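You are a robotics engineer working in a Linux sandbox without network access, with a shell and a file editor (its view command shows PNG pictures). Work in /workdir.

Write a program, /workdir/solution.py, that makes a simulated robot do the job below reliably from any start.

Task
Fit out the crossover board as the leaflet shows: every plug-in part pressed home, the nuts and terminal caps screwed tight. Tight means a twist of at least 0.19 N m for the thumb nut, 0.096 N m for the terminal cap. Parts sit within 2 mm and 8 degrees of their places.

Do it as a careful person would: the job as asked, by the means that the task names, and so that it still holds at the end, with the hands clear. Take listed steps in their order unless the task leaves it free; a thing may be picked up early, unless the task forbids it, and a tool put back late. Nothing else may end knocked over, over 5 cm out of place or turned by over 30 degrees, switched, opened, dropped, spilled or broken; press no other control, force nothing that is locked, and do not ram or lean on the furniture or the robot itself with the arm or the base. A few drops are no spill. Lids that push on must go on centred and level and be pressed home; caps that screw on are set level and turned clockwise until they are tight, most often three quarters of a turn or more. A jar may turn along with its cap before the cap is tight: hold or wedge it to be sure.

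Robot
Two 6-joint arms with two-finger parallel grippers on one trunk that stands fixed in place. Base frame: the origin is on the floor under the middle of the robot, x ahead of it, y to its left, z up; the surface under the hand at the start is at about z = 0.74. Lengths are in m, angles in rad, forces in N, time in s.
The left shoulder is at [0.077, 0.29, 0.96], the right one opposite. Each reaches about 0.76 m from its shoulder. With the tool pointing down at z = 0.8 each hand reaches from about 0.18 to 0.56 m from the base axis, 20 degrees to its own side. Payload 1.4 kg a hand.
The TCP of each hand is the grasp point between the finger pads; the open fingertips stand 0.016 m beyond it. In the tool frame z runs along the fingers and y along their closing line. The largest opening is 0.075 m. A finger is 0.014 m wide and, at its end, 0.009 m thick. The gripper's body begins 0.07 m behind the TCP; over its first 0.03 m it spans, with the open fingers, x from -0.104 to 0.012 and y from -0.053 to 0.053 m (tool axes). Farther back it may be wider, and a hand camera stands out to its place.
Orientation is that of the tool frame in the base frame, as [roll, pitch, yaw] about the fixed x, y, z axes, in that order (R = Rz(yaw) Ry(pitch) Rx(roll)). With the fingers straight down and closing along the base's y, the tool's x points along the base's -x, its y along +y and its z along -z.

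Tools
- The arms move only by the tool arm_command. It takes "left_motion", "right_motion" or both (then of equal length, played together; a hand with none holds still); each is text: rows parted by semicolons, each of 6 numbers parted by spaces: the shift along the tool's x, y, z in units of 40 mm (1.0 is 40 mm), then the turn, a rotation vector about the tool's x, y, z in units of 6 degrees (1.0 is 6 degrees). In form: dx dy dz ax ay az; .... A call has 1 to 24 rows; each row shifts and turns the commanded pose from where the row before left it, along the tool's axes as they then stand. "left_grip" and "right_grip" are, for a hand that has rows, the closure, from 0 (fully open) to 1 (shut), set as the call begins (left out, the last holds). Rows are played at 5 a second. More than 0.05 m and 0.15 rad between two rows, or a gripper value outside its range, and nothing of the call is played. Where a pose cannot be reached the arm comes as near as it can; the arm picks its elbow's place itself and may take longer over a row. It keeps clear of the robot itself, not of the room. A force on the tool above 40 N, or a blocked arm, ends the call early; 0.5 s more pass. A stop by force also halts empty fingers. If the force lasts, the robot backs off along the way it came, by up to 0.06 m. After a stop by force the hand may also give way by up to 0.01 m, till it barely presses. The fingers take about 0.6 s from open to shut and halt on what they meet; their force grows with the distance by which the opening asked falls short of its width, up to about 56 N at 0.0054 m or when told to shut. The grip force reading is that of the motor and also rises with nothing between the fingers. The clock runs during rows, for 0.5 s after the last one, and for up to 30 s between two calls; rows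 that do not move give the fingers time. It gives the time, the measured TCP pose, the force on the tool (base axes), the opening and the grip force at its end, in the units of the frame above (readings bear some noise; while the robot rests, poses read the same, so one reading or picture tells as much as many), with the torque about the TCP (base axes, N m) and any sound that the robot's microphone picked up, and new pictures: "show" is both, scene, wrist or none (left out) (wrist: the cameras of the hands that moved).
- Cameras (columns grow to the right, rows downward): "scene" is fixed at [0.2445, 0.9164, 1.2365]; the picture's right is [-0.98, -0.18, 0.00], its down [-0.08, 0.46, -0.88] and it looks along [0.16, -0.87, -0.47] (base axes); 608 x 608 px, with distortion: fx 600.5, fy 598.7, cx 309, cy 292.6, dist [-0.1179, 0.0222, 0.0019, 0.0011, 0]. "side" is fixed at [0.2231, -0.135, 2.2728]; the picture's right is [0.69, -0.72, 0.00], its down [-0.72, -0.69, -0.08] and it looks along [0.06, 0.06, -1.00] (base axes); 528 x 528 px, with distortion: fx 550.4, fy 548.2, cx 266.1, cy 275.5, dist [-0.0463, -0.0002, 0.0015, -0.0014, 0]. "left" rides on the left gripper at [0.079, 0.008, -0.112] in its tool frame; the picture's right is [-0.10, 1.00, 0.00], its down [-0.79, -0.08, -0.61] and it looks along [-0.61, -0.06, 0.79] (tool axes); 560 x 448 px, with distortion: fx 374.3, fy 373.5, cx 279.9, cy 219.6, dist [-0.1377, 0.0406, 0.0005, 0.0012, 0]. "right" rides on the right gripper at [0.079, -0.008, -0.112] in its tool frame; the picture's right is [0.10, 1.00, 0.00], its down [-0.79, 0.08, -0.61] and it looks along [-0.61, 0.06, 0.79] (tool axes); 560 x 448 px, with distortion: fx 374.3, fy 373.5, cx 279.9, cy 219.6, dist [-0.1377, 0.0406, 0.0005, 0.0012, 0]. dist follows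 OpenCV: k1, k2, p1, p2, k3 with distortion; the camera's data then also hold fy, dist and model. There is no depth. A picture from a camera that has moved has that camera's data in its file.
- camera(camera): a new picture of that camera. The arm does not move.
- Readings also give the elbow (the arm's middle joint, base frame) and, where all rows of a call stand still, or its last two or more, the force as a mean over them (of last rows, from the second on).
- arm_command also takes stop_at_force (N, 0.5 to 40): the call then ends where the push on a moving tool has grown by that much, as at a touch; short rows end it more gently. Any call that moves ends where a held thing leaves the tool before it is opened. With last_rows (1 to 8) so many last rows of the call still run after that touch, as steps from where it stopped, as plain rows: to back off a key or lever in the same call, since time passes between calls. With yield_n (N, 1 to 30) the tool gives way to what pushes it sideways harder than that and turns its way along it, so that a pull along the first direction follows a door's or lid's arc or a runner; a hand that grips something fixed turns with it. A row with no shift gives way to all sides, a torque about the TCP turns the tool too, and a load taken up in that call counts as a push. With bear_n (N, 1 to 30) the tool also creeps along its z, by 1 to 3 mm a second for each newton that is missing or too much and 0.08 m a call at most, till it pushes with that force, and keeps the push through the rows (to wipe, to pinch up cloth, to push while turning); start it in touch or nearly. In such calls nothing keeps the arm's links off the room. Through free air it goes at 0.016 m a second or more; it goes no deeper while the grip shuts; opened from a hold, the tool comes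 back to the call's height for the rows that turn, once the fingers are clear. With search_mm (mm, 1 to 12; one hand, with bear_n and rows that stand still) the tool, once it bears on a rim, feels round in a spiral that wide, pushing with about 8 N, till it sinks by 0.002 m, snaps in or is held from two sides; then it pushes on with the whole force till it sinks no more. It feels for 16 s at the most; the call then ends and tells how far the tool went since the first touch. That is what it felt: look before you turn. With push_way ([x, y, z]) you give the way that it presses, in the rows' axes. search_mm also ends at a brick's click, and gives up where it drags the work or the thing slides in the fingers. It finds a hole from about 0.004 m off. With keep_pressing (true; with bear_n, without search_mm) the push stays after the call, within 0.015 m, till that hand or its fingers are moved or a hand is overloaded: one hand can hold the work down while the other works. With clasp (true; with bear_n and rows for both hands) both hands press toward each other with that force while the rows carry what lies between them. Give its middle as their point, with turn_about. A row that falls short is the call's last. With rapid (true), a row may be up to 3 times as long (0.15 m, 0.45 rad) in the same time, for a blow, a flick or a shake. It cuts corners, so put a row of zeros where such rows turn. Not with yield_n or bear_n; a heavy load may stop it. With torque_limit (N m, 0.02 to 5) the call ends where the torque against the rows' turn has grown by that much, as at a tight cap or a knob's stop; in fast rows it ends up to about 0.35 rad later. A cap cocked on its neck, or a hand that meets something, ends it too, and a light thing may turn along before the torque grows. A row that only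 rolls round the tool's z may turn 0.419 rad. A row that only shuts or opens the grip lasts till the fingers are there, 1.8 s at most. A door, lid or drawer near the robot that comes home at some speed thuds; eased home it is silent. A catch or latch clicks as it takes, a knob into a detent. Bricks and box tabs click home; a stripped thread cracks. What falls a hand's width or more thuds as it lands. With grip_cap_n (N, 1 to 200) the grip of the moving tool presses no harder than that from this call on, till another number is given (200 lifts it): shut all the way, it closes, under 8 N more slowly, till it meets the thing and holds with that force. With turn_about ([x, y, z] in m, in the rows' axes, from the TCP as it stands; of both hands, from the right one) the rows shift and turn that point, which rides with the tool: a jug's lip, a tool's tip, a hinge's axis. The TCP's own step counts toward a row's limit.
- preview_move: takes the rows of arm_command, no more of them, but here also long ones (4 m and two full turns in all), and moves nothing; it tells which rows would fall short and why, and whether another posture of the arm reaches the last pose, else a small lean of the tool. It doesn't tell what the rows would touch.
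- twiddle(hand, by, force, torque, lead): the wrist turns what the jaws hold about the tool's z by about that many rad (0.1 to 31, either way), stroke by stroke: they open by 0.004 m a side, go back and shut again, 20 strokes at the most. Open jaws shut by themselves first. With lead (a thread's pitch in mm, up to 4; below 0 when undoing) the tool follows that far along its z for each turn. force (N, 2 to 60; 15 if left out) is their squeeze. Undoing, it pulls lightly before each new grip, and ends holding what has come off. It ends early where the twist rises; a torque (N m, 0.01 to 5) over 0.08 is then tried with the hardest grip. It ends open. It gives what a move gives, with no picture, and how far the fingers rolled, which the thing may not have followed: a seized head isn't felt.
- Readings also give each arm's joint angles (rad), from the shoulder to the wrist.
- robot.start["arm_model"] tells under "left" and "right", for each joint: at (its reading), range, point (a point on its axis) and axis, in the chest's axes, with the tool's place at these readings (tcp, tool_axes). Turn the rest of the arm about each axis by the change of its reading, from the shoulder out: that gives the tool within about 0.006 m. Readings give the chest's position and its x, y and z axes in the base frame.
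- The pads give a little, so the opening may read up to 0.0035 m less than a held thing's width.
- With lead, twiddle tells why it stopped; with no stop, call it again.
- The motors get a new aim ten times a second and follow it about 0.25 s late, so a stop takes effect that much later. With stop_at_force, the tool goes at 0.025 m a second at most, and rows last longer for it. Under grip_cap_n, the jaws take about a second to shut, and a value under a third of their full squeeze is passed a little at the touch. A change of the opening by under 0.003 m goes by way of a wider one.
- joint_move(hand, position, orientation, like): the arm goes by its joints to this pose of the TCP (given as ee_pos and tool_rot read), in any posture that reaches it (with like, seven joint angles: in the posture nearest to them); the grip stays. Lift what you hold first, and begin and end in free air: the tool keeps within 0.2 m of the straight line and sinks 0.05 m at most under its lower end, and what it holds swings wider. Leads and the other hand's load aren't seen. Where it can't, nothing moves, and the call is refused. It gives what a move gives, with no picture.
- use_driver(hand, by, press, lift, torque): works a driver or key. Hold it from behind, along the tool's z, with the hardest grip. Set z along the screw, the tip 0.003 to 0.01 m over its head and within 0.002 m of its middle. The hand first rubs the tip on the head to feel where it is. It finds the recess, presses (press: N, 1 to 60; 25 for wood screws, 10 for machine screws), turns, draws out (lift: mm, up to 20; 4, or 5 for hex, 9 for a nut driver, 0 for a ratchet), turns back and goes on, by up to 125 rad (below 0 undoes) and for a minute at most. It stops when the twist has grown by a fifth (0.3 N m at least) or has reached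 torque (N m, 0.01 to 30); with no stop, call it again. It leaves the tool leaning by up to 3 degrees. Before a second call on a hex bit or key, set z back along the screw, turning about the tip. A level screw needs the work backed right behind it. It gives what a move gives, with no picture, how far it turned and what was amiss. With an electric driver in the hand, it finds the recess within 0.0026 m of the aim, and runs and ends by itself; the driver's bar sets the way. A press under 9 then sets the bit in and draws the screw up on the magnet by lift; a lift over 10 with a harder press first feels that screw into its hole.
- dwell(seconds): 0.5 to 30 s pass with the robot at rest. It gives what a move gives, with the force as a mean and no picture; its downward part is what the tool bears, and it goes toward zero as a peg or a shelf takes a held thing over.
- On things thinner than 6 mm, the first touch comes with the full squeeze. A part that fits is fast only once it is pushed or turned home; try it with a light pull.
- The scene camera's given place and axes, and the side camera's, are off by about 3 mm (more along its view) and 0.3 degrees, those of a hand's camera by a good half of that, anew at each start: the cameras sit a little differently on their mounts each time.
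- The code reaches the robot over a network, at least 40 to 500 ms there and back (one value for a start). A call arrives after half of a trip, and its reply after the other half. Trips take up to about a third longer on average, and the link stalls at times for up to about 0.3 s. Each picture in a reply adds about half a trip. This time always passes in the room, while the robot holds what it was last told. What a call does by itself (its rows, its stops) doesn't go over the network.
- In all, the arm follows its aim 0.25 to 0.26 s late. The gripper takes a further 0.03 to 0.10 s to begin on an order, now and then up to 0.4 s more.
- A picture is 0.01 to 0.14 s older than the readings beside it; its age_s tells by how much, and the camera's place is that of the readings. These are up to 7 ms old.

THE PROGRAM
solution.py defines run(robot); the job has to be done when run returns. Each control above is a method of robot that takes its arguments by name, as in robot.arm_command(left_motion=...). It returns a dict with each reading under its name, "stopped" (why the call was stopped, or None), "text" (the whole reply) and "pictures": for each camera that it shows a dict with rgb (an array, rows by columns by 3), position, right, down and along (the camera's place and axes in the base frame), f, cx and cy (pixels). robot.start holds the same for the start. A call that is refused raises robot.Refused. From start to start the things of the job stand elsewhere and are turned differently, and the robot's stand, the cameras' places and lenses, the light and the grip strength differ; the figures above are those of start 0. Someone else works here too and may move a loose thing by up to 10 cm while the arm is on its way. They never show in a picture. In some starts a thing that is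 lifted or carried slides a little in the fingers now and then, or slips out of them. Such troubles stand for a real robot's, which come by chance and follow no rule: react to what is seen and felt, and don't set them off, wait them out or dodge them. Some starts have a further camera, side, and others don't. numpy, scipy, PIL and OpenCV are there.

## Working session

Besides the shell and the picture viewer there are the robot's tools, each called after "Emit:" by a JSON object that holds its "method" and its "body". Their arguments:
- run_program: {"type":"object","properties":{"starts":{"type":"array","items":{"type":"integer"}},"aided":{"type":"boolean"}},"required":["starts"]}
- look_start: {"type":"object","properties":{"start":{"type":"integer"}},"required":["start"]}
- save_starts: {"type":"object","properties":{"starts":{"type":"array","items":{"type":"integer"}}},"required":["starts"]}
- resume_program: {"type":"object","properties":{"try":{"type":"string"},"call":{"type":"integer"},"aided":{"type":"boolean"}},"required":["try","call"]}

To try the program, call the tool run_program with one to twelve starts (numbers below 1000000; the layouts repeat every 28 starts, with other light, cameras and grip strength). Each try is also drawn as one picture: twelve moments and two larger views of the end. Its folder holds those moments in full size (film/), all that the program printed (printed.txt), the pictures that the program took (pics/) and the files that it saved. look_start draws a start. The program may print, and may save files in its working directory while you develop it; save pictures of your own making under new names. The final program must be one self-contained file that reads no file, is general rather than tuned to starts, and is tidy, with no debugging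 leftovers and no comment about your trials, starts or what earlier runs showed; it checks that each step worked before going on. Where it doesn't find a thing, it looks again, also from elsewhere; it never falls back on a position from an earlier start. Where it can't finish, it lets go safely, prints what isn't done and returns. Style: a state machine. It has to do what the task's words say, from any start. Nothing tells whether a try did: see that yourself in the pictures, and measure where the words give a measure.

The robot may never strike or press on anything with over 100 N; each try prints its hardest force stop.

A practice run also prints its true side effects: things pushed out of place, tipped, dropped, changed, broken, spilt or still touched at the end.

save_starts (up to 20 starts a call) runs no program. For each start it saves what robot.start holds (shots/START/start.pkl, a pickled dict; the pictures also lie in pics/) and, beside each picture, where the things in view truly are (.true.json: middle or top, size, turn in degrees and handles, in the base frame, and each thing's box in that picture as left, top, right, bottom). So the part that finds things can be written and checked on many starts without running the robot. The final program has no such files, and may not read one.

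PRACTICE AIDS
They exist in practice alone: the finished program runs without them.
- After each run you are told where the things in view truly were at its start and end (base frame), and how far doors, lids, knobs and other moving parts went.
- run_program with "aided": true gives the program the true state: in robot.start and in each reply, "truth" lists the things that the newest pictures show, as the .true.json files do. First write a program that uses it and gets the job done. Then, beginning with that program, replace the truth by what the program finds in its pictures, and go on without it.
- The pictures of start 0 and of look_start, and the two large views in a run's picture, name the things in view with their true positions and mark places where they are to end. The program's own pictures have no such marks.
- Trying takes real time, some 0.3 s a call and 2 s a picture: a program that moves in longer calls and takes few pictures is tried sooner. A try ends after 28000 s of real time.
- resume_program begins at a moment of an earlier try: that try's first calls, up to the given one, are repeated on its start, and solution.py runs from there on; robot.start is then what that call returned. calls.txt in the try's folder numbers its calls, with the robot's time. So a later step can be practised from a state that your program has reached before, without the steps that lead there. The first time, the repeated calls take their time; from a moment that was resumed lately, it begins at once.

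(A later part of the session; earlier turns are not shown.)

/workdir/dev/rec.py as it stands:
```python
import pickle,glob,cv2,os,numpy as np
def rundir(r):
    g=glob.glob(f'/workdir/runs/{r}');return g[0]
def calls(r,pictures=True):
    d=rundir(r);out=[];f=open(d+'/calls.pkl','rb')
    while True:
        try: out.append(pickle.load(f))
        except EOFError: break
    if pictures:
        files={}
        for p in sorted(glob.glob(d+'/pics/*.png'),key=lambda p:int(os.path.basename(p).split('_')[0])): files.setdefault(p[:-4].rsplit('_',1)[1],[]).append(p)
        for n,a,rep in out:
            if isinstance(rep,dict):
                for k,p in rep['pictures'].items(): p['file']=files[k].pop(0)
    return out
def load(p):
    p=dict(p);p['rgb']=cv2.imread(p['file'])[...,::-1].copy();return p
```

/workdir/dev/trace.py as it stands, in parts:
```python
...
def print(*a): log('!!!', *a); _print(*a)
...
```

```bash
cd /workdir; cat src/j_grasp.py; cat src/g_space.py
```

```text
from i_move import *
import heapq
from functools import partial


# ------------------------------------------------------------------- grasps
# A grasp is the tool's pose in the part's frame.

APPROACH = 42.0
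MARGINS = (7.0, 4.5, 3.0)
PASSING_COST = 4.0
PICK_TILTS = np.array([-40, -30, -20, -11, -5, 0, 5, 11, 20, 30, 40])


class Grasps:
    """A set of grasps of one kind of part, each with the width held and a cost."""

    def __init__(self, kind, poses, cost=None):
        self.kind, self.poses = kind, poses
        x, y, z = np.abs(poses[:, :3, 1]).T
        across = kind.size[0] * np.hypot(x, y) if kind.round else kind.size[0] * x + kind.size[1] * y
        self.width = across + z * (kind.size[2] + PIN_LENGTH * bool(kind.pitch))
        self.cost = np.zeros(len(poses)) if cost is None else cost

    def __len__(self):
        return len(self.poses)

    def __getitem__(self, which):
        return Grasps(self.kind, self.poses[which], self.cost[which])

    def plus(self, cost):
        """The grasps that stay possible when a further cost is added, the cheapest first."""
        total = self.cost + cost
        return Grasps(self.kind, self.poses, total)[np.argsort(total)[:np.isfinite(total).sum()]]

    def firmness(self):
        """The area (mm2) of the part's flank that lies well inside the pads."""
        half = self.kind.half
        low, high = self.kind.flank
        up, across = np.linspace(low + 0.5, high - 0.5, 12), np.linspace(-0.9, 0.9, 1 if self.kind.round else 8)
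        breadth = np.full(len(self), 5.0) if self.kind.round else half[:2].sum() - self.width / 2
        sideways = np.cross(self.poses[:, :3, 1], EZ) * (breadth * (not self.kind.round))[:, None]
        points = (up[:, None, None] * EZ + across[:, None] * sideways[:, None, None]).reshape(len(self), -1, 3)
        x, _, z = np.moveaxis(apply(inv(self.poses), points), -1, 0)
        depth = np.min([7 - np.abs(x), FINGER_TIP - z, z + 8], 0)
        return np.clip(depth / 3, 0, 1).mean(1) * 2 * (high - low) * breadth

    def tip_heights(self):
        """How far the fingers stay above the part's bottom."""
        return apply(self.poses, FINGER_POINTS)[..., 2].min(1) + self.kind.half[2]

    def varied(self, count):
        """The cheapest few for each direction of the tool and each height of the fingertips on a plug-in part."""
        heights = np.round((self.poses[:, 2, 3] + FINGER_TIP * self.poses[:, 2, 2]) / 3) * bool(self.kind.pitch)
        return self.first_of(np.c_[np.round(self.poses[:, :3, 1:3].reshape(-1, 6), 2), heights], count)

    def first_of(self, keys, count=1):
        """The cheapest few for each row of keys, the cheapest first."""
        group = np.unique(keys + 0.0, axis=0, return_inverse=True)[1].ravel()
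        order = np.lexsort((self.cost, group))
        return self[order[np.arange(len(order)) - np.searchsorted(group[order], group[order]) < count]].plus(0)


def grasp_family(kind, closings, approach, tilts, offsets, depth_step):
    """Grasps that close along the given axes and come from near the given direction, all in the part's frame."""
    reach = norm(kind.half)
    places = shift([[x, 0, z] for x in offsets for z in np.arange(-reach - 12, reach - 8, depth_step)])
    turns = np.array([frame(np.cross(closing, approach), approach - closing * (closing @ approach), np.zeros(3))
                      for closing in closings])
    grasps = Grasps(kind, ((turns[:, None] @ turn(1, np.array(tilts) * DEG))[:, :, None] @ places).reshape(-1, 4, 4))
    firmness = grasps.firmness()
    return grasps.plus(np.where(firmness > 24, (150 if kind is CAN else 60) / (firmness + 1), np.inf))


def closing_axes(kind, count):
    angles = np.arange(count if kind.round else 4) * 2 * np.pi / (count if kind.round else 4)
    return np.stack([np.cos(angles), np.sin(angles), 0 * angles], -1)


def from_above(grasps):
    """Those grasps that leave the foot of an upright part free, and bear on its middle."""
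    heights, middle = grasps.tip_heights(), apply(grasps.poses, np.array([[0, 0, 8.0]]))[:, 0, :2]
    return grasps.plus(np.where(heights > 2.4, ramp(heights, 4.5, 2) + 0.01 * norm(middle) ** 2, np.inf))


@lru_cache(None)
def head_grasps(kind):
    """Grasps with which a part may be fitted; for a part without pins, all close along its y."""
    closings, offsets = (closing_axes(kind, 36), (-4, 0, 4)) if kind.pitch else ([EY], (0,))
    return from_above(grasp_family(kind, closings, -EZ, (-35, -25, -12, 0, 12, 25, 35), offsets, 1.0)).varied(1)


@lru_cache(None)
def passing_grasps(kind):
    """Grasps from the sides and from below, for a hand that holds a part only until the other takes it back."""
    families = [grasp_family(kind, closing_axes(kind, 8), -EZ, tilts, offsets, 1.5)
                for tilts, offsets in (((90, 270), np.array([1.5, 4.5]) - kind.half[2]), ((180,), (0,)))]
    poses, cost = (np.concatenate([getattr(family, name) for family in families]) for name in ('poses', 'cost'))
    return Grasps(kind, poses, cost).plus(0.02 * np.sum(poses[:, :3, 2] * poses[:, :3, 3], -1) + 0.5).varied(1)


def square_grasps(part):
    """Grasps from above that close squarely on the flanks of a loose part."""
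    kind, down = part.kind, -part.pose[2, :3]
    if kind.round and abs(down[2]) < 0.8:
        closings = np.outer([1, -1], unit(np.cross(down, EZ)))
    else:
        closings = [axis for axis in closing_axes(kind, 24) if abs(axis @ down) < 0.75]
    grasps = grasp_family(kind, closings, down, PICK_TILTS, range(-12, 13, 3) if len(closings) < 5 else (0,), 1.0)
    return from_above(grasps) if part.upright and not kind.pitch else grasps


def makeshift_grasps(part, lean=0.0):
    """Grasps from above that close in any direction, lean off the level; good enough to move a part to a better place."""
    kind = part.kind
    turns = downward(part.pose[:3, 3], np.arange(0, 360, 10)[:, None] * DEG, PICK_TILTS * DEG).reshape(-1, 4, 4)
    turns = inv(part.pose) @ turns @ turn(0, lean)
    turns = turns @ shift(np.outer(turns[:, 2, 1], [0, -PIN_LENGTH / 2 * bool(kind.pitch), 0]))
    poses = (turns[:, None] @ shift([[x, 0, z] for x in (-6, -3, 0, 3, 6) for z in np.arange(-22, -5, 1.5)])).reshape(-1, 4, 4)
    line = np.linspace(-0.8, 0.8, 4)
    x, y, z = np.moveaxis(apply(inv(poses), np.stack(np.meshgrid(line, line, line), -1).reshape(-1, 3) * kind.half), -1, 0)
    between = np.clip(np.minimum(8.5 - np.abs(x), FINGER_TIP - z) / 3, 0, 1)
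    held = 2 * np.prod(kind.size) ** (2 / 3) * np.minimum(*[(between * (side * (y - y.mean(1, keepdims=True)) > 0)).mean(1) for side in (1, -1)])
    along = np.abs(poses[:, :3, 1])
    square = np.maximum(np.hypot(along[:, 0], along[:, 1]), along[:, 2]) if kind.round else along.max(1)
    return Grasps(kind, poses).plus(np.where(held > 50, 200 / (held + 1) + 7 * (1 - square) + 0.7 * along[:, 2], np.inf))


def open_balls(openings):
    """The hand as balls, for each of the openings."""
    return hand_balls(0) + np.multiply.outer(np.minimum(openings, OPEN), hand_balls(1) - hand_balls(0))


def hands_apart(kind, grasp, others):
    """How far two hands keep from each other when the part goes from the grasp to each of the others."""
    width = Grasps(kind, grasp[None]).width[0]
    relative = inv(grasp) @ others.poses
    room = np.full(len(others), -1.0)
    for taken in np.unique(others.width.round()):
        which = np.flatnonzero(others.width.round() == taken)
        gap = np.full(len(which), np.inf)
        for giver, taker, back in ((width, taken + 2 * MARGINS[1], 0), (width + 2 * MARGINS[2], taken, 0),
                                   (width, taken + 2 * MARGINS[1], 15), (width + 2 * MARGINS[2], taken, -15)):
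            live = gap > 1
            poses = shift([0, 0, -min(back, 0)]) @ relative[which[live]] @ shift([0, 0, -max(back, 0)])
            gap[live] = np.minimum(gap[live], np.minimum(
                hand_gaps(place_balls(poses, hand_balls(taker)), np.eye(4), giver),
                hand_gaps(place_balls(inv(poses), hand_balls(giver)), np.eye(4), taker)))
        room[which] = gap
    return room


def takers(kind, grasp, choices):
    """Those of the choices with which the other hand can take a part over from the grasp."""
    choices = choices[choices.poses[:, :3, 2] @ grasp[:3, 2] < 0.45]
    room = hands_apart(kind, grasp, choices)
    choices = choices.plus(np.where(room > 1.5, 4 / np.maximum(room, 1) + 2 * ramp(room, 3, 1.5), np.inf))
    return choices.first_of(np.round(choices.poses[:, :3, 1:3].reshape(-1, 6), 2))


class Planner(Mover):
    """Chooses how to take a part, and how to pass it between the hands until one can fit it."""

    def posture_cost(self, arm, tools, lift):
        """What speaks against each tool pose; infinite if it is out of reach, also when lifted or drawn back."""
        joints = self.calibration.joints(arm.side, np.stack([tools, shift([0, 0, lift]) @ tools, tools @ shift([0, 0, -APPROACH])]))
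        fine = (joint_room(joints).min(0) > 0.04) & (tools[:, 2, 2] < -0.6)
        fine[fine] = arm.can_take(joints[0, fine], 0.04)
        cost = 0.04 / np.maximum(joint_room(joints).min(0), 0.01) + 2.5 * ramp(joints[0, :, 2], 0.85, 0.4)
        return np.where(fine, cost + 5 * (1 + tools[:, 2, 2]), np.inf)

    def room_cost(self, arm, tools, openings, skip=None, backs=(0, 8, 20, APPROACH)):
        """What speaks against the room that the hand has on its way in; only the fingertips may go down to the table."""
        obstacles, room = self.obstacles(skip), np.full(len(tools), 8.0)
        balls = open_balls(openings)
        padded = balls + np.clip(0.08 * (6 - balls[..., 2:3]), 0, 6) * [0, 0, 0, 1]
        for back in backs:
            live = np.flatnonzero(room > 1)
            poses = tools[live] @ shift([0, 0, -back])
            there = place_balls(poses, padded[live])
            room[live] = np.min([room[live], gaps(there, obstacles[2:], 8.0), 5 * gaps(there, obstacles[:1], 2.0),
                                 self.beam_room(arm, poses, balls[live])], 0)
        live = np.flatnonzero(room > 1)
        room[live] *= gaps(arm.links(self.calibration.joints(arm.side, tools[live]))[:, 1:], obstacles) > 8
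        return np.where(room > 1, 1.5 / np.maximum(room, 1), np.inf)

    def beam_room(self, arm, tools, balls):
        """How far the hand keeps from the robot's own beam, both truly and by the readings that its controller goes by."""
        true, room = inv(self.calibration.arms['base']) @ tools, np.full(len(tools), np.inf)
        near = true[:, 0, 3] < 320
        read = ARM_BASE[arm.side] @ forward(self.calibration.joints(arm.side, tools[near]))
        room[near] = np.minimum(*[gaps(place_balls(poses, balls[near]), [BEAM], 8.0) for poses in (true[near], read)])
        return room

    def stand_cost(self, arm, tools, openings, lift, skip=None):
        cost = self.posture_cost(arm, tools, lift)
        live = np.isfinite(cost)
        cost[live] += self.room_cost(arm, tools[live], np.broadcast_to(openings, cost.shape)[live], skip)
        return cost

    def can_press(self, arm, tools, openings):
        """Whether the motors can aim as far beyond each tool pose as it takes to press a part home."""
        joints = self.calibration.joints(arm.side, shift([0, 0, PIN_LENGTH / 2]) @ tools)
        aims = joints + arm.strain(joints, FINGER_TIP * EZ, [0, 0, -20])
        return (joint_room(aims) > 0) & (self.beam_room(arm, arm.tool(aims), open_balls(openings)) > 0)

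    def margins(self, arm, part, grasps):
        """How much wider than the part the fingers may be on each side (zero if not at all), and the cost of that."""
        margin, cost = np.zeros(len(grasps)), np.full(len(grasps), np.inf)
        for each in MARGINS:
            todo = np.flatnonzero(margin == 0)
            cost[todo] = self.room_cost(arm, part.pose @ grasps.poses[todo], grasps.width[todo] + 2 * each, part) + 3 / each
            margin[todo[np.isfinite(cost[todo])]] = each
        return margin, cost

    def pick_grasps(self, arm, part, grasps):
        """Those of the grasps with which the arm can take a loose part up."""
        tips = apply(part.pose @ grasps.poses, np.array([[-7, 0, FINGER_TIP], [7, 0, FINGER_TIP]]))
        grasps = grasps[tips[..., 2].min(1) > TABLE + 0.5]
        grasps = grasps.plus(self.posture_cost(arm, part.pose @ grasps.poses, 30))
        grasps = grasps[np.isfinite(self.room_cost(arm, part.pose @ grasps.poses, grasps.width + 2 * MARGINS[2], part, (0,)))]
        grasps = grasps.varied(3)[:600]
        return grasps.plus(self.margins(arm, part, grasps)[1] + self.random.uniform(0, 1.5 * part.failures, len(grasps)))

    def fitting(self, arm, place, grasps):
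        """For each grasp: the cost of fitting a part with it, the part's pose for that, and how far it can be screwed."""
        kind = place.kind
        turns = np.arange(0, 360, 180 if kind.pitch else 7.5) * DEG
        poses = place.pose @ turn(2, turns)
        tools = (poses @ grasps.poses[:, None]).reshape(-1, 4, 4)
        openings = np.repeat(grasps.width, len(turns)) + 2 * MARGINS[0 if kind.torque else 2]
        cost = self.stand_cost(arm, tools, openings, place.lift + 15)
        if kind.pitch:
            live = np.flatnonzero(np.isfinite(cost))
            cost[live[~self.can_press(arm, tools[live], openings[live])]] = np.inf
        cost = cost.reshape(len(grasps), len(turns))
        spans = np.zeros(cost.shape)
        if kind.torque:
            free = np.array([np.roll(np.isfinite(cost), steps, 1) for steps in range(1, 28)])
            spans = np.cumprod(free, 0).sum(0) * turns[1]
            cost = np.where(spans > 0.7, cost + 8 / np.maximum(spans, 0.7), np.inf)
        best = np.arange(len(grasps)), cost.argmin(1)
        return cost[best], poses[best[1]], spans[best]

    def fitting_grasps(self, arm, place):
        grasps = head_grasps(place.kind)
        grasps = grasps.plus(self.fitting(arm, place, grasps)[0])[:700]
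        if place.kind.pitch:
            return grasps
        poses = turn(2, np.arange(0, 360, 30) * DEG) @ grasps.poses[:, None]
        return Grasps(place.kind, poses.reshape(-1, 4, 4), np.repeat(grasps.cost, 12))

    def direct_grasps(self, arm, place, grasps):
        """Those of the grasps with which the arm can go on to fit the part itself."""
        grasps = grasps[grasps.poses[:, 2, 2] < -0.6]
        if not place.kind.pitch:
            grasps = grasps.first_of(np.round(grasps.poses[:, 2], 1))
        grasps = grasps[:80]
        return grasps.plus(self.fitting(arm, place, grasps)[0])

    def meetings(self, giver, grasp, taken, back=APPROACH):
        """Joint angles at which the giver offers a part in mid-air, and at which the other hand waits, back mm short of
        its pose taken; that may be a stack of poses to choose from."""
        taker = self.other(giver)
        middle = self.calibration.arms['base'][1, 3]
        spots = self.random.uniform([-70, middle - 130, 75], [70, middle + 130, 230], (6000, 3))
        parts = twist(np.c_[spots, Rotation.random(6000, self.random).as_rotvec()])
        tools = np.stack([parts @ grasp, parts @ taken])
        tools = tools[:, np.all(tools[..., 2, 2] < 0.35, 0)]
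        cost, stands = 0.002 * tools[0, :, 2, 3], []
        for arm, poses in zip((giver, taker), tools):
            joints = self.calibration.joints(arm.side, np.stack([poses, poses @ shift([0, 0, -back])]))
            room = joint_room(joints).min(0)
            cost += np.where(room > 0.08, 0.08 / np.maximum(room, 0.08) + 0.15 * norm(joints[0] - arm.joints), np.inf)
            stands.append(joints)
        order = np.argsort(cost)[:min(np.isfinite(cost).sum(), 48)]
        for best in np.split(order, [6, 18]):
            (give, leave), (take, wait) = stands[0][:, best], stands[1][:, best]
            fine = giver.can_take(give) & taker.can_take(take) & (ball_gaps(giver.links(give), taker.links(take)) > 20)
            for arm, joints in ((giver, give), (giver, leave), (taker, take), (taker, wait)):
                fine &= self.room(arm, joints) > 20
            fine &= hand_gaps(giver.links(give), taker.tool(take), 40) > 15
            fine &= hand_gaps(taker.links(take), giver.tool(give), 40) > 15
            yield from zip(give[fine], wait[fine])

    def plan_way(self, place, starts, most=3):
        """The cheapest chain of (arm, grasp) from one of the arms' start grasps to a grasp that fits the part, with
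        most handovers at most, and its cost."""
        kind, queue = place.kind, []
        finals = {arm: self.fitting_grasps(arm, place) for arm in self.arms} if most else {}
        least = {arm: grasps.cost.min(initial=np.inf) for arm, grasps in finals.items()}

        def add(cost, way, arm, grasps, done):
            ahead = 0 if done else 2.5 + min(PASSING_COST + least[self.other(arm)], 2 * PASSING_COST + 2.5 + least[arm])
            for grasp, more in zip(grasps.poses, grasps.cost):
                if np.isfinite(ahead):
                    heapq.heappush(queue, (cost + more + ahead, self.random.random(), cost + more, way + [(arm, grasp)], done))

        for arm, grasps in starts.items():
            add(0, [], arm, self.direct_grasps(arm, place, grasps)[:1], True)
            if most:
                add(0, [], arm, grasps.varied(1)[:60], False)
        for _ in range(150):
            if not queue:
                break
            *_, cost, way, done = heapq.heappop(queue)
            arm, grasp = way[-1]
            if done and all(next(self.meetings(a, g, h), None) for (a, g), (_, h) in zip(way, way[1:])):
                return way, cost
            if not done:
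                taker = self.other(arm)
                add(cost + PASSING_COST, way, taker, takers(kind, grasp, finals[taker])[:3], True)
                if len(way) < most:
                    add(cost + PASSING_COST, way, taker, takers(kind, grasp, passing_grasps(kind))[:4], False)
        return None, np.inf

    def best_way(self, part, place):
        """The chain of (arm, grasp) that takes a loose part to its place, if there is one."""
        starts = {arm: self.pick_grasps(arm, part, square_grasps(part)) for arm in self.arms}
        return self.plan_way(place, starts, 3 * (bool(part.kind.pitch) or not part.upright))[0]

    def best_shift(self, part):
        """An arm and a grasp with which a loose part can at least be moved, or None."""
        families = [square_grasps] + [partial(makeshift_grasps, lean=lean * DEG) for lean in (0, 12, -12, 20, -20)]
        options = []
        for family in families:
            for arm in self.arms:
                grasps = self.pick_grasps(arm, part, family(part))
                options += [(cost, arm, grasp) for cost, grasp in zip(grasps.cost[:1], grasps.poses)]
            if options and min(cost for cost, *_ in options) < 4.8:
                break
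        return min(options, key=lambda option: option[0])[1:] if options else None

    def free_places(self, arm, part, goal):
        """Poses in which the arm can lay its part on the open table, those with room and near the goal first."""
        kind, grasp = part.kind, inv(part.in_hand)
        spots = np.stack(np.meshgrid(np.arange(TABLE_FRONT + 20, 230, 12), np.arange(-500, 540, 12), TABLE + 8), -1).reshape(-1, 3)
        radius = kind.half[0] if kind.round and not kind.pitch else norm(kind.half[1:]) + 4
        room = gaps(np.c_[spots, np.full(len(spots), radius)][:, None], self.obstacles()[2:], 35)
        room = np.minimum(room, 3 * (spots[:, 0] - TABLE_FRONT - radius) + 10)
        cost = np.where(room > 5, 30 / np.maximum(room, 5) + 0.015 * norm((spots - goal)[:, :2]), np.inf)
        sides = [(np.eye(4), 6 * bool(kind.pitch)), (turn(0, np.pi), 5)]
        sides += [(turn(1, np.pi / 2) @ turn(2, roll), 4 * (not kind.pitch) + 3 * (abs(np.sin(roll)) > 0.5 and not kind.round))
                  for roll in np.arange(0, 360, 15 if kind.round else 90) * DEG]
        sides = [(shift([0, 0, -8 - apply(side, part_balls(kind)[:, :3])[:, 2].min()]) @ side, extra)
                 for side, extra in sides if (side @ grasp)[2, 2] < -0.6]
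        for _ in range(40 * bool(sides)):
            spot = spots[np.argmin(cost)]
            if not np.isfinite(cost.min()):
                return
            cost[norm(spots - spot) < 20] = np.inf
            poses = np.concatenate([shift(spot) @ turn(2, np.arange(0, 360, 15) * DEG) @ side for side, _ in sides])
            against = self.stand_cost(arm, shift([0, 0, 1.5]) @ poses @ grasp, arm.opening + 2 * MARGINS[2], 30)
            against += np.repeat([extra for _, extra in sides], 24)
            if against.min() < np.inf:
                yield poses[np.argmin(against)]
from f_paint import *


# --------------------------------------------------------------- free space

TABLE_TOP = block((TABLE_FRONT - 5, 900), (-1500, 1500), (TABLE - 40, TABLE))
BEAM = block((-200, 170), (-445, 445), (790, 860))
BACK_OF_BENCH = block((330, 700), (-900, 900), (TABLE, 110))
LINK_BALLS = [(0, 0.5, 42), (0, 1, 48), (1, 0.25, 40), (1, 0.5, 36), (1, 0.75, 36), (1, 1, 44), (2, 1, 40)]


def place_balls(pose, balls):
    centres = apply(pose, balls[..., :3])
    return np.concatenate([centres, np.broadcast_to(balls[..., 3:], centres.shape[:-1] + (1,))], -1)


def link_balls(joints):
    """An arm up to its wrist as balls, from the arm's base."""
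    points = arm_points(joints)
    centres = [points[..., k, :] * (1 - share) + points[..., k + 1, :] * share for k, share, _ in LINK_BALLS]
    outward = -(turn(2, joints[..., 0]) @ turn(1, joints[..., 1:4].sum(-1)))[..., :3, 0]
    centres += [points[..., 3, :] + 72 * outward, 0.7 * points[..., 2, :] + 0.3 * points[..., 3, :] + 55 * outward]
    radii = np.array([ball[2] for ball in LINK_BALLS] + [44, 36])
    centres = np.stack(centres, -2)
    return np.concatenate([centres, np.broadcast_to(radii[:, None], centres.shape[:-1] + (1,))], -1)


def part_balls(kind):
    """Points on the corners, edges and pins of a part."""
    points = body_edges(kind)[0][:, -1]
    if kind.pitch:
        points = np.vstack([points, [[0, y, -kind.half[2] - PIN_LENGTH] for y in (kind.pitch / 2, -kind.pitch / 2)]])
    return np.c_[points, np.ones(len(points))]


def gaps(balls, solids, reach=30.0):
    """The smallest distance of each set of balls from the solids, as far as reach."""
    flat = balls.reshape(-1, 4)
    best = np.full(len(flat), reach)
    low, high = (flat[:, :3] - flat[:, 3:] - reach).T.copy(), (flat[:, :3] + flat[:, 3:] + reach).T.copy()
    lowest, highest = low.min(1, initial=np.inf), high.max(1, initial=-np.inf)
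    for solid in solids:
        bottom, top = solid.centre - solid.extent, solid.centre + solid.extent
        if np.all(lowest < top) and np.all(highest > bottom):
            near = np.flatnonzero((low[2] < top[2]) & (low[1] < top[1]) & (high[1] > bottom[1])
                                  & (low[0] < top[0]) & (high[0] > bottom[0]))
            best[near] = np.minimum(best[near], solid.distance(flat[near, :3]) - flat[near, 3])
    return best.reshape(balls.shape[:-1]).min(-1, initial=reach)


def ball_gaps(a, b):
    return (norm(a[..., :, None, :3] - b[..., None, :, :3]) - a[..., :, None, 3] - b[..., None, :, 3]).min((-1, -2))


def hand_gaps(balls, pose, opening):
    """The smallest distance of each set of balls from a hand."""
    return (hand_distance(apply(inv(pose), balls[..., :3]), opening) - balls[..., 3]).min(-1)


def interpolate(waypoints, step=0.07):
    """Joint angles in small steps along straight lines between the waypoints."""
    path = [waypoints[0][None]]
    for a, b in zip(waypoints, waypoints[1:]):
        path.append(np.linspace(a, b, int(np.max(np.abs(b - a) * [1.5, 1.5, 1.2, 0.8, 0.6, 0.4]) / step) + 2)[1:])
    return np.vstack(path)


def between(a, b, count):
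    """Poses on the straight way from a to b, without a."""
    return a @ twist(np.linspace(0, 1, count + 1)[1:, None] * untwist(inv(a) @ b))
```

```bash
cd /workdir; ls runs/028_start6; head -40 runs/028_start6/log.txt; cat dev/trace.py dev/harness.py dev/only.py
```

```text
calls.pkl
calls.txt
film
film.png
fits.pkl
log.txt
pics
printed.txt
solution.py
#0 t0 cpu0 FIND_BOARD 
    short #13 right 10.2 [-3.0, 6.0, 6.0, 37.0, -3.0, 4.0]
    anchor #13 right [-3.0, 6.0, 6.0, 37.0, -3.0, 4.0]
!!! FIND_BOARD: an arm has been held up on its way
#15 t31 cpu2 RECOVER 
#16 t33 cpu2 FIND_BOARD 
    anchor #16 right [-2.0, -1.0, -5.0, 204.0, -4.0, -2.0]
!!! FIND_BOARD: an arm has been held up on its way
#44 t100 cpu5 RECOVER 
#45 t101 cpu5 FIND_BOARD 
    anchor #45 right [5.0, 0.0, 3.0, 193.0, -4.0, -8.0]
    short #59 right 7.8 [2.0, -7.0, 6.0, 25.0, 0.0, -3.0]
!!! FIND_BOARD: an arm has been held up on its way
#60 t133 cpu6 RECOVER 
#61 t134 cpu6 FIND_BOARD 
    anchor #61 right [5.0, 16.0, -6.0, 284.0, -5.0, -14.0]
!!! FIND_BOARD: an arm has been held up on its way
#96 t218 cpu8 RECOVER 
#97 t220 cpu8 FIND_BOARD 
    anchor #97 right [-0.0, 5.0, 5.0, 117.0, -5.0, -3.0]
!!! FIND_BOARD: an arm has been held up on its way
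#111 t253 cpu10 RECOVER 
#112 t255 cpu10 FIND_BOARD 
    anchor #112 right [-4.0, 4.0, -7.0, 106.0, -5.0, 8.0]
    stock 38 [('box ca', [-108.0, 264.0], 2.6), ('tweete', [160.0, 495.0], 2.6), ('thumb ', [137.0, -231.0], 2.5), ('link p', [230.0, 286.0], 2.5), ('film c', [126.0, 42.0], 2.5), ('can ca', [94.0, 343.0], 2.4), ('film c', [-116.0, 341.0], 2.4), ('thumb ', [-10.0, -450.0], 2.4), ('thumb ', [-39.0, -195.0], 2.4), ('power ', [102.0, 476.0], 2.3), ('red te', [-19.0, -354.0], 2.3), ('black ', [-28.0, -305.0], 2.2), ('medium', [-135.0, -92.0], 2.2), ('cement', [-111.0, 206.0], 2.1), ('large ', [56.0, -253.0], 2.0), ('cement', [146.0, 392.0], 1.9), ('load p', [90.0, 183.0], 1.8)]
#159 t376 cpu19 LOCATE can capacitor
    measure can capacitor 2 True [92.1, 342.6, -5.7] up [0.37, -0.93, 0.01] score 1.51 rough 
    measure can capacitor 3 True [92.5, 342.8, -5.6] up [-0.17, 0.98, -0.0] score 1.58  
#163 t392 cpu20 PICK 
    pick left closing [-0.98, -0.17, 0.0] z [0.17, -0.98, 0.0] at [-1.3, 7.2, -9.0] down -1.0
    refit #164 0.76 [0.0, -0.0, -0.0, 0.3, -0.6, 0.0]
    took #169 left [22.0, 22.0] 20.4
    refit #170 0.78 [0.2, 0.4, 0.1, -0.7, 0.0, -0.0]
      hold TRUE [9.1, 18.0, -4.3] yaw 1 tilt 90 vs 90
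#170 t405 cpu21 EXAMINE 
!!! EXAMINE: the hands cannot meet
#170 t405 cpu21 RECOVER 
#171 t407 cpu21 EXAMINE 
    refit #174 0.75 [-0.3, -0.0, 0.2, -1.2, -0.1, -0.0]
      hold TRUE [22.8, 15.8, -5.3] yaw 3 tilt 132 vs 131
def _wrap(cls, name, after=None, before=None):
    old = getattr(cls, name)
    def new(self, *a, **k):
        note = before(self, *a, **k) if before else None
        out = old(self, *a, **k)
        if after: after(self, out, note, *a, **k)
        return out
    setattr(cls, name, new)
def _at(m): return f'#{m.robot.count}'
def _r(x, n=1): return np.round(np.array(x, float), n).tolist()
def _step(j, state):
    log(f'{_at(j.rig)} t{getattr(j.rig, "clock", 0):.0f} cpu{time.process_time():.0f} {state.name}', j.place.kind.name if j.place and state.name in ('LOCATE', 'TIGHTEN', 'SEARCH') else '') if state.name != 'CHOOSE' else 0
_wrap(Job, 'step', before=_step)
def _call(m, out, note, *a, **k):
    m.clock = out['clock']; m.reply = out
    x = [l.strip() for l in out['text'].splitlines() if 'heard' in l or 'out of reach' in l]
    if x or (out['stopped'] and 'torque grew' not in out['stopped']): log('   ', _at(m), x, out['stopped'] or '')
_wrap(Rig, 'call', _call)
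_wrap(Looker, 'take_stock', lambda m, o, n, area, v: log('    stock', len(v), [(p.kind.name[:6], _r(p.pose[:2, 3], 0), _r(p.score)) for p in m.loose() if np.all((p.pose[:2, 3] > area[0]) & (p.pose[:2, 3] < area[1]))]))
_wrap(Looker, 'measure', lambda m, o, n, p, v, l: log('    measure', p.kind.name, len(v), o, _r(p.pose[:3, 3]), 'up', _r(p.pose[2, :3], 2), 'score', _r(p.score - 1, 2), 'rough' * bool(p.rough), 'pins' * bool(p.pins_known)))
_refit, _RIG, _FITS = refit, [], open('fits.pkl', 'wb')
_wrap(Rig, '__init__', lambda m, *a: _RIG.append(m))
def refit(kind, view, pose, spread, solids=()):
    o = _refit(kind, view, pose, spread, solids); m = _RIG[0]; arm = m.holder
    log('    refit', _at(m), _r(o[1], 2), _r(show(inv(pose) @ o[0])))
    base = m.calibration.arms['base']
    T = sorted([t for t in m.robot.last.get('truth') or [] if t['name'] == kind.name], key=lambda t: norm(apply(base, 1000 * np.array(t['centre'])) - pose[:3, 3]))
    pickle.dump(dict(n=m.robot.count, kind=kind.name, seq=getattr(view, 'seq', None), lens=dict(f=view.focal[0], fy=view.focal[1], cx=view.centre[0], cy=view.centre[1], dist=view.dist), view=view.pose, free=np.packbits(view.free), hands=[(h.pose, h.opening) for h in view.hands], prior=pose, spread=spread, post=o[0], support=o[1], tool=arm and arm.pose, own=bool(arm) and norm(view.eye - (arm.pose @ arm.mount)[:3, 3]) < 3, truth=T[0] if T else None, base=base, solids=[(s.pose, s.half, s.round) for s in solids]), _FITS); _FITS.flush()
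    return o
_roll = roll_evidence
def roll_evidence(view, pose, rolls):
    o = _roll(view, pose, rolls)
    log('      roll', None if o is None else (_r(o.max(), 2), np.argmax(o) / 2, _true(_RIG[0], CAN, pose @ rolls[np.argmax(o)])))
    return o
_wrap(Handler, 'pick_up', before=lambda m, arm, p, g: log('    pick', arm.side, 'closing', _r(g[:3, 1], 2), 'z', _r(g[:3, 2], 2), 'at', _r(g[:3, 3]), 'down', _r((p.pose @ g)[2, 2], 2)))
_wrap(Handler, 'take', lambda m, o, n, arm, p, w, *a: log('    took', _at(m), arm.side, _r(w), _r(arm.opening)))
_wrap(Handler, 'hand_over', before=lambda m, arm, g: log('    pass', 'closing', _r(g[:3, 1], 2), 'z', _r(g[:3, 2], 2), 'at', _r(g[:3, 3])))
_wrap(Handler, 'examine', lambda m, o, n, arm: log('    examined', _r(show(inv(n) @ arm.load.in_hand))), lambda m, arm: arm.load.in_hand)
_wrap(Handler, 'lay_aside', lambda m, o, n, *a: log('    laid', _r(n.pose[:3, 3])), lambda m, arm, pl: arm.load)
def _settle(m, o, n, arm, pose):
    if norm(o) > 1.5: log('    settle', _at(m), _r(o))
_wrap(Rig, 'settle', _settle)
def _true(m, kind, pose):
    T = m.robot.last.get('truth') or []
    base = m.calibration.arms['base']
    middle = apply(pose, np.array([0, 0, -4.0 * bool(kind.pitch)]))
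    T = [(apply(base, 1000 * np.array(t['centre'])) - middle, t) for t in T if t['name'] == kind.name]
    if not T: return ''
    d, t = min(T, key=lambda e: norm(e[0]))
    yaw = wrap(t['yaw'] + np.arctan2(base[1, 0], base[0, 0]) / DEG - np.arctan2(pose[1, 1], pose[0, 1]) / DEG, 180)
    return f"TRUE {_r(d)} yaw {yaw:.0f} tilt {t['tilt']} vs {np.arccos(np.clip(pose[2, 2], -1, 1)) / DEG:.0f}"
def _td(m, o, n, arm, pose, spot, *a):
    off, z = m.offset(arm, pose); log('    touch', _at(m), 'aim', _r(spot * [1, 1, 57.3]), 'got', _r(off * [1, 1, 57.3]), 'z', _r(z), _true(m, arm.load.kind, arm.pose @ arm.load.in_hand))
def _ch(m, o, n, arm, view, *a):
    log('      hold', _true(m, arm.load.kind, arm.pose @ arm.load.in_hand))
_wrap(Handler, 'check_hold', _ch, lambda m, arm, *a: arm.load.in_hand)
def _vw(m, o, n, arm, picture): o.seq = picture.get('seq')
_wrap(Rig, 'view', _vw)
_wrap(Rig, 'anchor', before=lambda m, arm: arm.adrift and log('    anchor', _at(m), arm.side, _r(arm.slack * 1e3, 0)))
def _rp(m, o, n, paths, *a, **k):
    for arm, path in paths.items():
        miss = norm((forward(arm.joints) - forward(path[-1]))[:3, 3])
        if miss > 6: log('    short', _at(m), arm.side, _r(miss), _r(arm.slack * 1e3, 0))
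_wrap(Mover, 'run_paths', _rp)
_wrap(Fitter, 'touch_down', _td)
def _ph(m, o, n, arm, pose):
    off, z = m.offset(arm, pose); log('      press', o, _r(off * [1, 1, 57.3]), 'z', _r(z), _true(m, arm.load.kind, arm.pose @ arm.load.in_hand))
_wrap(Fitter, 'press_home', _ph)
def _lg(m, arm):
    pl = min(PLACES, key=lambda p: norm(p.pose[:3, 3] - (arm.pose @ arm.load.in_hand)[:3, 3]))
    log('    release', arm.side, 'off', _r((arm.pose @ arm.load.in_hand)[:3, 3] - pl.pose[:3, 3]), 'tool x', _r(arm.pose[:3, 0], 2), 'z', _r(arm.pose[:3, 2], 2))
_wrap(Handler, 'let_go', before=_lg)
def _sw(m, o, n, arm, pose, grasp, a, b, **k):
    if o['stopped'] or (b < a and (k.get('push') or k.get('speed'))): log('    swing', _at(m), arm.side, _r((a - b) / DEG), 'got', _r(m.swung(arm, pose, grasp) / DEG), 'z', _r(pose[2, 3]), 'tilt', _r(grasp[2, 2], 2), 'op', _r(arm.opening), 'stopped' * bool(o['stopped']))
_wrap(Fitter, 'swing', _sw)
def _wr(m, o, n, arm, pose, grasp, span, torque): log('      wrench', _at(m), o, _r(torque, 2), 'F', _r(arm.squeeze))
_wrap(Fitter, 'wrench', _wr)
def _seen(m, o, n, part, views):
    solids = BOARD + m.things(part)
    pose, s, _ = fit_part(part.kind, views, part.pose, spread_along(np.eye(4), [1, 1, 3], [1, 1, 2]), solids)
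    log('    seen', part.kind.name[:6], o, len(views), _r(s, 2), _r(likeness(part.kind, pose, views, solids), 2), _r(pose[:3, 3] - part.pose[:3, 3]), 'h', _r(part.pose[2, 3] - part.place.pose[2, 3]), _true(m, part.kind, part.pose))
_wrap(Looker, 'is_seated', _seen)
def _hover(m, o, n, arm, view, solids): m.learned = o
_wrap(Rig, 'learn', _hover)
_wrap(Fitter, 'find_way_in', before=lambda m, arm, place, pose: log('    hover', arm.side, 'learned', m.learned, 'trim', _r(show(arm.trim)), 'tool z', _r(arm.pose[:3, 2], 2)))
def show(T): v = untwist(T); return np.r_[v[:3], v[3:] / DEG]
_print = print
def print(*a): log('!!!', *a); _print(*a)
def run(robot):
    job = Job(Recorder(robot))
    try: job.run()
    except Exception: log(traceback.format_exc()); _print('CRASH')
    import resource; log('end', job.rig.robot.count, job.rig.clock, time.process_time(), resource.getrusage(resource.RUSAGE_SELF).ru_maxrss // 1024, 'MB')
import pickle
import time
import traceback
import sys
import numpy as np
np.set_printoptions(precision=2, suppress=True, linewidth=200)
LOGF = [None]


def log(*a):
    if LOGF[0] is None:
        LOGF[0] = open('log.txt', 'w')
    LOGF[0].write(' '.join(map(str, a)) + '\n'); LOGF[0].flush()


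class Recorder:
    """Passes calls on to the robot and records them (pictures lie in pics/)."""

    def __init__(self, robot):
        self._robot = robot
        self.start = robot.start
        self.Refused = robot.Refused
        self.count = 0
        self.last = robot.start
        self._file = open('calls.pkl', 'wb')
        self._save('start', {}, robot.start)

    def _save(self, name, args, reply):
        if isinstance(reply, dict):
            reply = dict(reply)
            reply['pictures'] = {k: {a: b for a, b in p.items() if a != 'rgb'} for k, p in reply.get('pictures', {}).items()}
        pickle.dump((name, args, reply), self._file)
        self._file.flush()

    def __getattr__(self, name):
        def call(**args):
            try:
                reply = getattr(self._robot, name)(**args)
            except self._robot.Refused as e:
                self._save(name, args, 'REFUSED ' + str(e))
                log('REFUSED', name, e)
                raise
            self.count += 1
            for side, picture in reply.get('pictures', {}).items(): picture['seq'] = (self.count, side)
            self.last = reply
            self._save(name, args, reply)
            return reply
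        return call
_init = Job.__init__
def _only(j, robot):
    _init(j, robot)
    j.done |= {p for k, p in enumerate(PLACES) if p.kind is not CAN}
Job.__init__ = _only
Job.review = lambda j: State.FINISH
```

```bash
cd /workdir; cat > dev/t70.py <<'E'
import sys;sys.path[:0]=['/workdir/dev','/workdir/src']
from rec import calls
import numpy as np
C=[c for c in calls(sys.argv[1],False) if isinstance(c[2],dict)]
side=sys.argv[2]
f=lambda v,n=2:np.round(np.array(v),n).tolist()
for k in map(int,sys.argv[3:]):
  for k in (k-2,k-1,k,k+1):
    n,a,r=C[k]
    if n=='camera': continue
    print(k,n[:4],len(a.get(side+'_motion','').split(';')),f(np.array(r[side+'_ee_pos'])*1e3,0),f(r[side+'_joint angles']),f(r[side+'_wrist_force'],1),f(r[side+'_wrist_torque']),r['stopped'],[l for l in r['text'].splitlines() if not l.startswith(('left_','right_','clock','chest'))])
  print()
E
python dev/t70.py 028_start6 right 13 15 44 60 96 111
```

```text
11 arm_ 4 [412.0, -43.0, 826.0] [0.51, 0.82, 0.0, 1.31, 0.98, 1.46, 0.93] [-1.7, -1.6, 0.2] [0.04, -0.03, 0.0] None ["right joints allow a turn about the tool's z of: [1.047, -3.142]"]
12 arm_ 3 [413.0, -34.0, 835.0] [0.55, 0.92, 0.0, 1.08, 1.17, 1.51, 0.84] [-2.2, -0.7, 0.0] [0.04, -0.02, -0.04] None ["right joints allow a turn about the tool's z of: [1.222, -2.967]"]
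13 arm_ 4 [407.0, -10.0, 808.0] [0.53, 1.07, 0.0, 0.96, 1.23, 1.34, 0.94] [-5.7, -2.6, 0.2] [0.08, -0.2, 0.0] None ["right joints allow a turn about the tool's z of: [1.047, -3.142]"]
14 join 1 [407.0, -11.0, 806.0] [0.53, 1.08, 0.0, 0.96, 1.22, 1.34, 0.94] [-0.4, 0.4, -0.4] [0.0, -0.04, 0.0] None []

13 arm_ 4 [407.0, -10.0, 808.0] [0.53, 1.07, 0.0, 0.96, 1.23, 1.34, 0.94] [-5.7, -2.6, 0.2] [0.08, -0.2, 0.0] None ["right joints allow a turn about the tool's z of: [1.047, -3.142]"]
14 join 1 [407.0, -11.0, 806.0] [0.53, 1.08, 0.0, 0.96, 1.22, 1.34, 0.94] [-0.4, 0.4, -0.4] [0.0, -0.04, 0.0] None []
15 arm_ 5 [476.0, -87.0, 814.0] [0.32, 1.09, 0.0, 0.88, 1.19, 1.31, 0.64] [-7.8, -0.8, -1.9] [0.22, -0.75, -0.03] None ["right joints allow a turn about the tool's z of: [1.396, -2.793]"]
16 dwel 1 [476.0, -87.0, 814.0] [0.32, 1.09, 0.0, 0.88, 1.19, 1.31, 0.64] [-7.0, -2.7, -3.3] [0.26, -0.78, -0.02] None []

43 arm_ 7 [592.0, -210.0, 916.0] [0.04, 0.82, 0.0, 1.0, 0.99, 1.43, 1.44] [-2.4, 0.6, -1.3] [0.02, -0.03, -0.01] None ["right joints allow a turn about the tool's z of: [0.524, -1.222]"]
44 arm_ 13 [355.0, -103.0, 806.0] [0.39, 0.96, 0.0, 1.29, 1.28, 1.31, 0.7] [-1.8, -0.7, -0.5] [0.21, -0.59, 0.03] None ["right joints allow a turn about the tool's z of: [1.222, -2.793]"]
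45 dwel 1 [355.0, -104.0, 806.0] [0.39, 0.96, 0.0, 1.29, 1.28, 1.31, 0.7] [-0.5, 0.8, -1.9] [0.25, -0.7, -0.01] None []

58 arm_ 5 [411.0, -80.0, 826.0] [0.24, 1.02, 0.0, 1.22, 1.23, 0.92, 1.04] [-2.7, -0.2, 0.1] [0.06, -0.08, 0.0] None ["right joints allow a turn about the tool's z of: [0.873, -3.142]"]
59 arm_ 9 [432.0, -122.0, 798.0] [0.32, 1.05, 0.0, 1.04, 1.23, 1.37, 0.42] [-0.2, -1.0, -0.2] [0.07, -0.11, -0.05] None ["right joints allow a turn about the tool's z of: [1.571, -2.443]"]
60 arm_ 4 [486.0, -92.0, 789.0] [0.36, 1.17, 0.0, 0.81, 1.16, 1.36, 0.26] [-11.5, -3.9, -3.1] [0.37, -1.06, -0.03] None ["right joints allow a turn about the tool's z of: [1.745, -2.269]"]
61 dwel 1 [488.0, -91.0, 790.0] [0.36, 1.17, 0.0, 0.8, 1.16, 1.36, 0.25] [-11.1, -3.6, -1.6] [0.35, -1.01, -0.02] None []

94 arm_ 11 [350.0, -476.0, 910.0] [-0.51, 0.48, 0.0, 1.52, 1.17, 1.64, -0.02] [-2.6, 1.4, 0.2] [0.04, 0.05, 0.0] None ["left joints allow a turn about the tool's z of: [1.92, -2.443]", "right joints allow a turn about the tool's z of: [2.094, -2.094]"]
96 arm_ 9 [311.0, -329.0, 878.0] [-0.39, 0.61, 0.0, 1.71, 1.35, 1.24, 0.39] [0.0, 0.0, -0.4] [-0.18, -0.39, 0.02] None ["right joints allow a turn about the tool's z of: [1.571, -2.443]"]
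97 dwel 1 [311.0, -328.0, 879.0] [-0.39, 0.61, 0.0, 1.71, 1.35, 1.24, 0.39] [-1.0, 0.9, -0.9] [-0.18, -0.41, 0.01] None []

109 arm_ 9 [424.0, -33.0, 824.0] [0.47, 0.83, 0.0, 1.33, 0.83, 1.22, 0.45] [-0.8, -1.4, 0.7] [0.03, 0.03, -0.07] None ["right joints allow a turn about the tool's z of: [1.571, -2.618]"]
110 arm_ 7 [421.0, -48.0, 821.0] [0.58, 0.94, 0.0, 1.08, 1.1, 1.5, 0.06] [0.0, 0.1, -0.3] [0.01, 0.05, -0.01] None ["right joints allow a turn about the tool's z of: [1.92, -2.094]"]
111 arm_ 6 [453.0, -98.0, 801.0] [0.42, 1.08, 0.0, 0.92, 1.21, 1.48, 0.27] [-6.2, -2.9, -1.7] [0.11, -0.42, 0.05] None ["right joints allow a turn about the tool's z of: [1.745, -2.443]"]
112 dwel 1 [453.0, -98.0, 801.0] [0.42, 1.08, 0.0, 0.92, 1.21, 1.48, 0.27] [-6.1, -1.9, -1.1] [0.18, -0.4, 0.0] None []
```

```bash
cd /workdir; ls runs/028_start6/film; head -30 runs/028_start6/calls.txt | cut -c1-150; cat > dev/t71.py <<'E'
import sys,glob,os;sys.path[:0]=['/workdir/dev','/workdir/src']
from rec import calls
import numpy as np
for d in sorted(glob.glob('/workdir/runs/02[4-8]*')):
    try: C=[c for c in calls(os.path.basename(d),False) if isinstance(c[2],dict)]
    except Exception as e: continue
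    o=[]
    for s in ('left','right'):
        Q=np.array([r[s+'_joint angles'] for n,a,r in C if s+'_joint angles' in r])
        o.append((np.round(np.sort(Q[:,4])[-3:],2).tolist(), np.round(C[0][2]['arm_model'][s]['joints'][4]['range'],2).tolist() if 'joints' in C[0][2]['arm_model'][s] else None))
    print(os.path.basename(d),o)
print(C[0][2]['arm_model']['right'])
E
python dev/t71.py
```

```text
00_0s.png
01_27s.png
02_55s.png
03_81s.png
04_106s.png
05_136s.png
06_173s.png
07_218s.png
08_274s.png
09_345s.png
10_430s.png
11_528s.png
1 3.3 s arm_command
2 3.6 s camera
3 7.5 s arm_command
4 9.4 s arm_command
5 11.6 s arm_command
6 14.1 s arm_command
7 16.1 s arm_command
8 20.2 s arm_command
9 20.5 s camera
10 23.3 s arm_command
11 25.0 s arm_command
12 26.6 s arm_command
13 28.3 s arm_command
14 29.5 s joint_move
15 31.2 s arm_command
16 32.7 s dwell
17 33.9 s joint_move
18 37.7 s arm_command
19 37.9 s camera
20 40.1 s arm_command
21 43.1 s arm_command
22 45.5 s arm_command
23 48.2 s arm_command
24 50.3 s arm_command
25 54.5 s arm_command
26 54.7 s camera
27 57.6 s arm_command
28 59.3 s arm_command
29 61.3 s arm_command
30 63.6 s arm_command
024_start14 [([1.44, 1.44, 1.46], None), ([1.44, 1.46, 1.46], None)]
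024_start2 [([1.43, 1.43, 1.43], None), ([1.43, 1.43, 1.44], None)]
024_start23 [([1.43, 1.44, 1.46], None), ([1.42, 1.49, 1.53], None)]
024_start26 [([1.43, 1.43, 1.45], None), ([1.43, 1.47, 1.53], None)]
024_start3 [([1.42, 1.43, 1.47], None), ([1.44, 1.45, 1.52], None)]
024_start9 [([1.45, 1.47, 1.48], None), ([1.46, 1.46, 1.47], None)]
025_start0 [([1.4, 1.4, 1.4], None), ([1.32, 1.32, 1.32], None)]
026_start0 [([1.43, 1.44, 1.44], None), ([1.32, 1.32, 1.32], None)]
027_start14 [([1.43, 1.44, 1.45], None), ([1.42, 1.42, 1.42], None)]
027_start2 [([1.42, 1.42, 1.44], None), ([1.41, 1.41, 1.44], None)]
027_start23 [([1.41, 1.44, 1.46], None), ([1.42, 1.42, 1.42], None)]
027_start26 [([1.42, 1.42, 1.42], None), ([1.42, 1.43, 1.44], None)]
027_start3 [([1.42, 1.42, 1.45], None), ([1.42, 1.44, 1.52], None)]
027_start5 [([1.41, 1.41, 1.41], None), ([1.42, 1.45, 1.47], None)]
028_start23 [([1.41, 1.41, 1.46], None), ([1.42, 1.42, 1.42], None)]
028_start26 [([1.42, 1.42, 1.42], None), ([1.42, 1.42, 1.42], None)]
028_start3 [([1.42, 1.42, 1.42], None), ([1.41, 1.41, 1.52], None)]
028_start5 [([1.41, 1.41, 1.41], None), ([1.41, 1.41, 1.47], None)]
028_start6 [([1.43, 1.44, 1.44], None), ([1.4, 1.4, 1.4], None)]
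028_start8 [([1.41, 1.42, 1.44], None), ([1.41, 1.41, 1.43], None)]
{'at': [-0.55641, 0.08814, 0.0, 1.75982, 1.28613, 1.58406, -0.55414], 'range': [[-2.58309, 3.01942], [-1.53589, 2.05949], [0.0, 0.0], [0.03491, 3.05433], [-1.53589, 1.53589], [0.03491, 3.10669], [-2.05949, 2.05949]], 'point': [[0.06, -0.3, -0.0409], [0.077, -0.3105, 0.0], [0.077, -0.3105, 0.0], [0.0967, -0.3228, 0.263], [0.3108, -0.4559, 0.2537], [0.3448, -0.4771, 0.18], [0.3112, -0.4568, 0.1444]], 'axis': [[0.0, 0.0, 1.0], [0.5281, 0.8492, 0.0], [0.0, 0.0, 0.0], [0.5281, 0.8492, 0.0], [0.5281, 0.8492, 0.0], [-0.8491, 0.5281, -0.0075], [-0.0006, -0.0152, -0.9999]], 'slides': [False, False, False, False, False, False, False], 'tcp': [0.2671, -0.4587, 0.0134], 'tool_axes': [[-1.0, 0.0023, 0.0006], [0.0023, 0.9999, -0.0152], [-0.0006, -0.0152, -0.9999]]}
```

```bash
cd /workdir; cat > dev/t72.py <<'E'
import sys;sys.path[:0]=['/workdir/dev','/workdir/src']
from rec import calls
import numpy as np,cv2
C=[c for c in calls('028_start6') if isinstance(c[2],dict)]
ims=[]
for k in (12,13,15,44,60,96,111):
    n,a,r=C[k]
    print(k,list(r['pictures']))
    if 'right' in r['pictures']: ims.append(cv2.imread(r['pictures']['right']['file']))
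print(len(ims))
ims=ims[:6]
cv2.imwrite('/tmp/a.png',np.vstack([np.hstack(ims[:3]),np.hstack((ims[3:]+[ims[0]*0]*3)[:3])]))
E
python dev/t72.py
```

```text
12 ['right']
13 ['right']
15 ['right']
44 ['right']
60 ['right']
96 ['right']
111 ['right']
7
```

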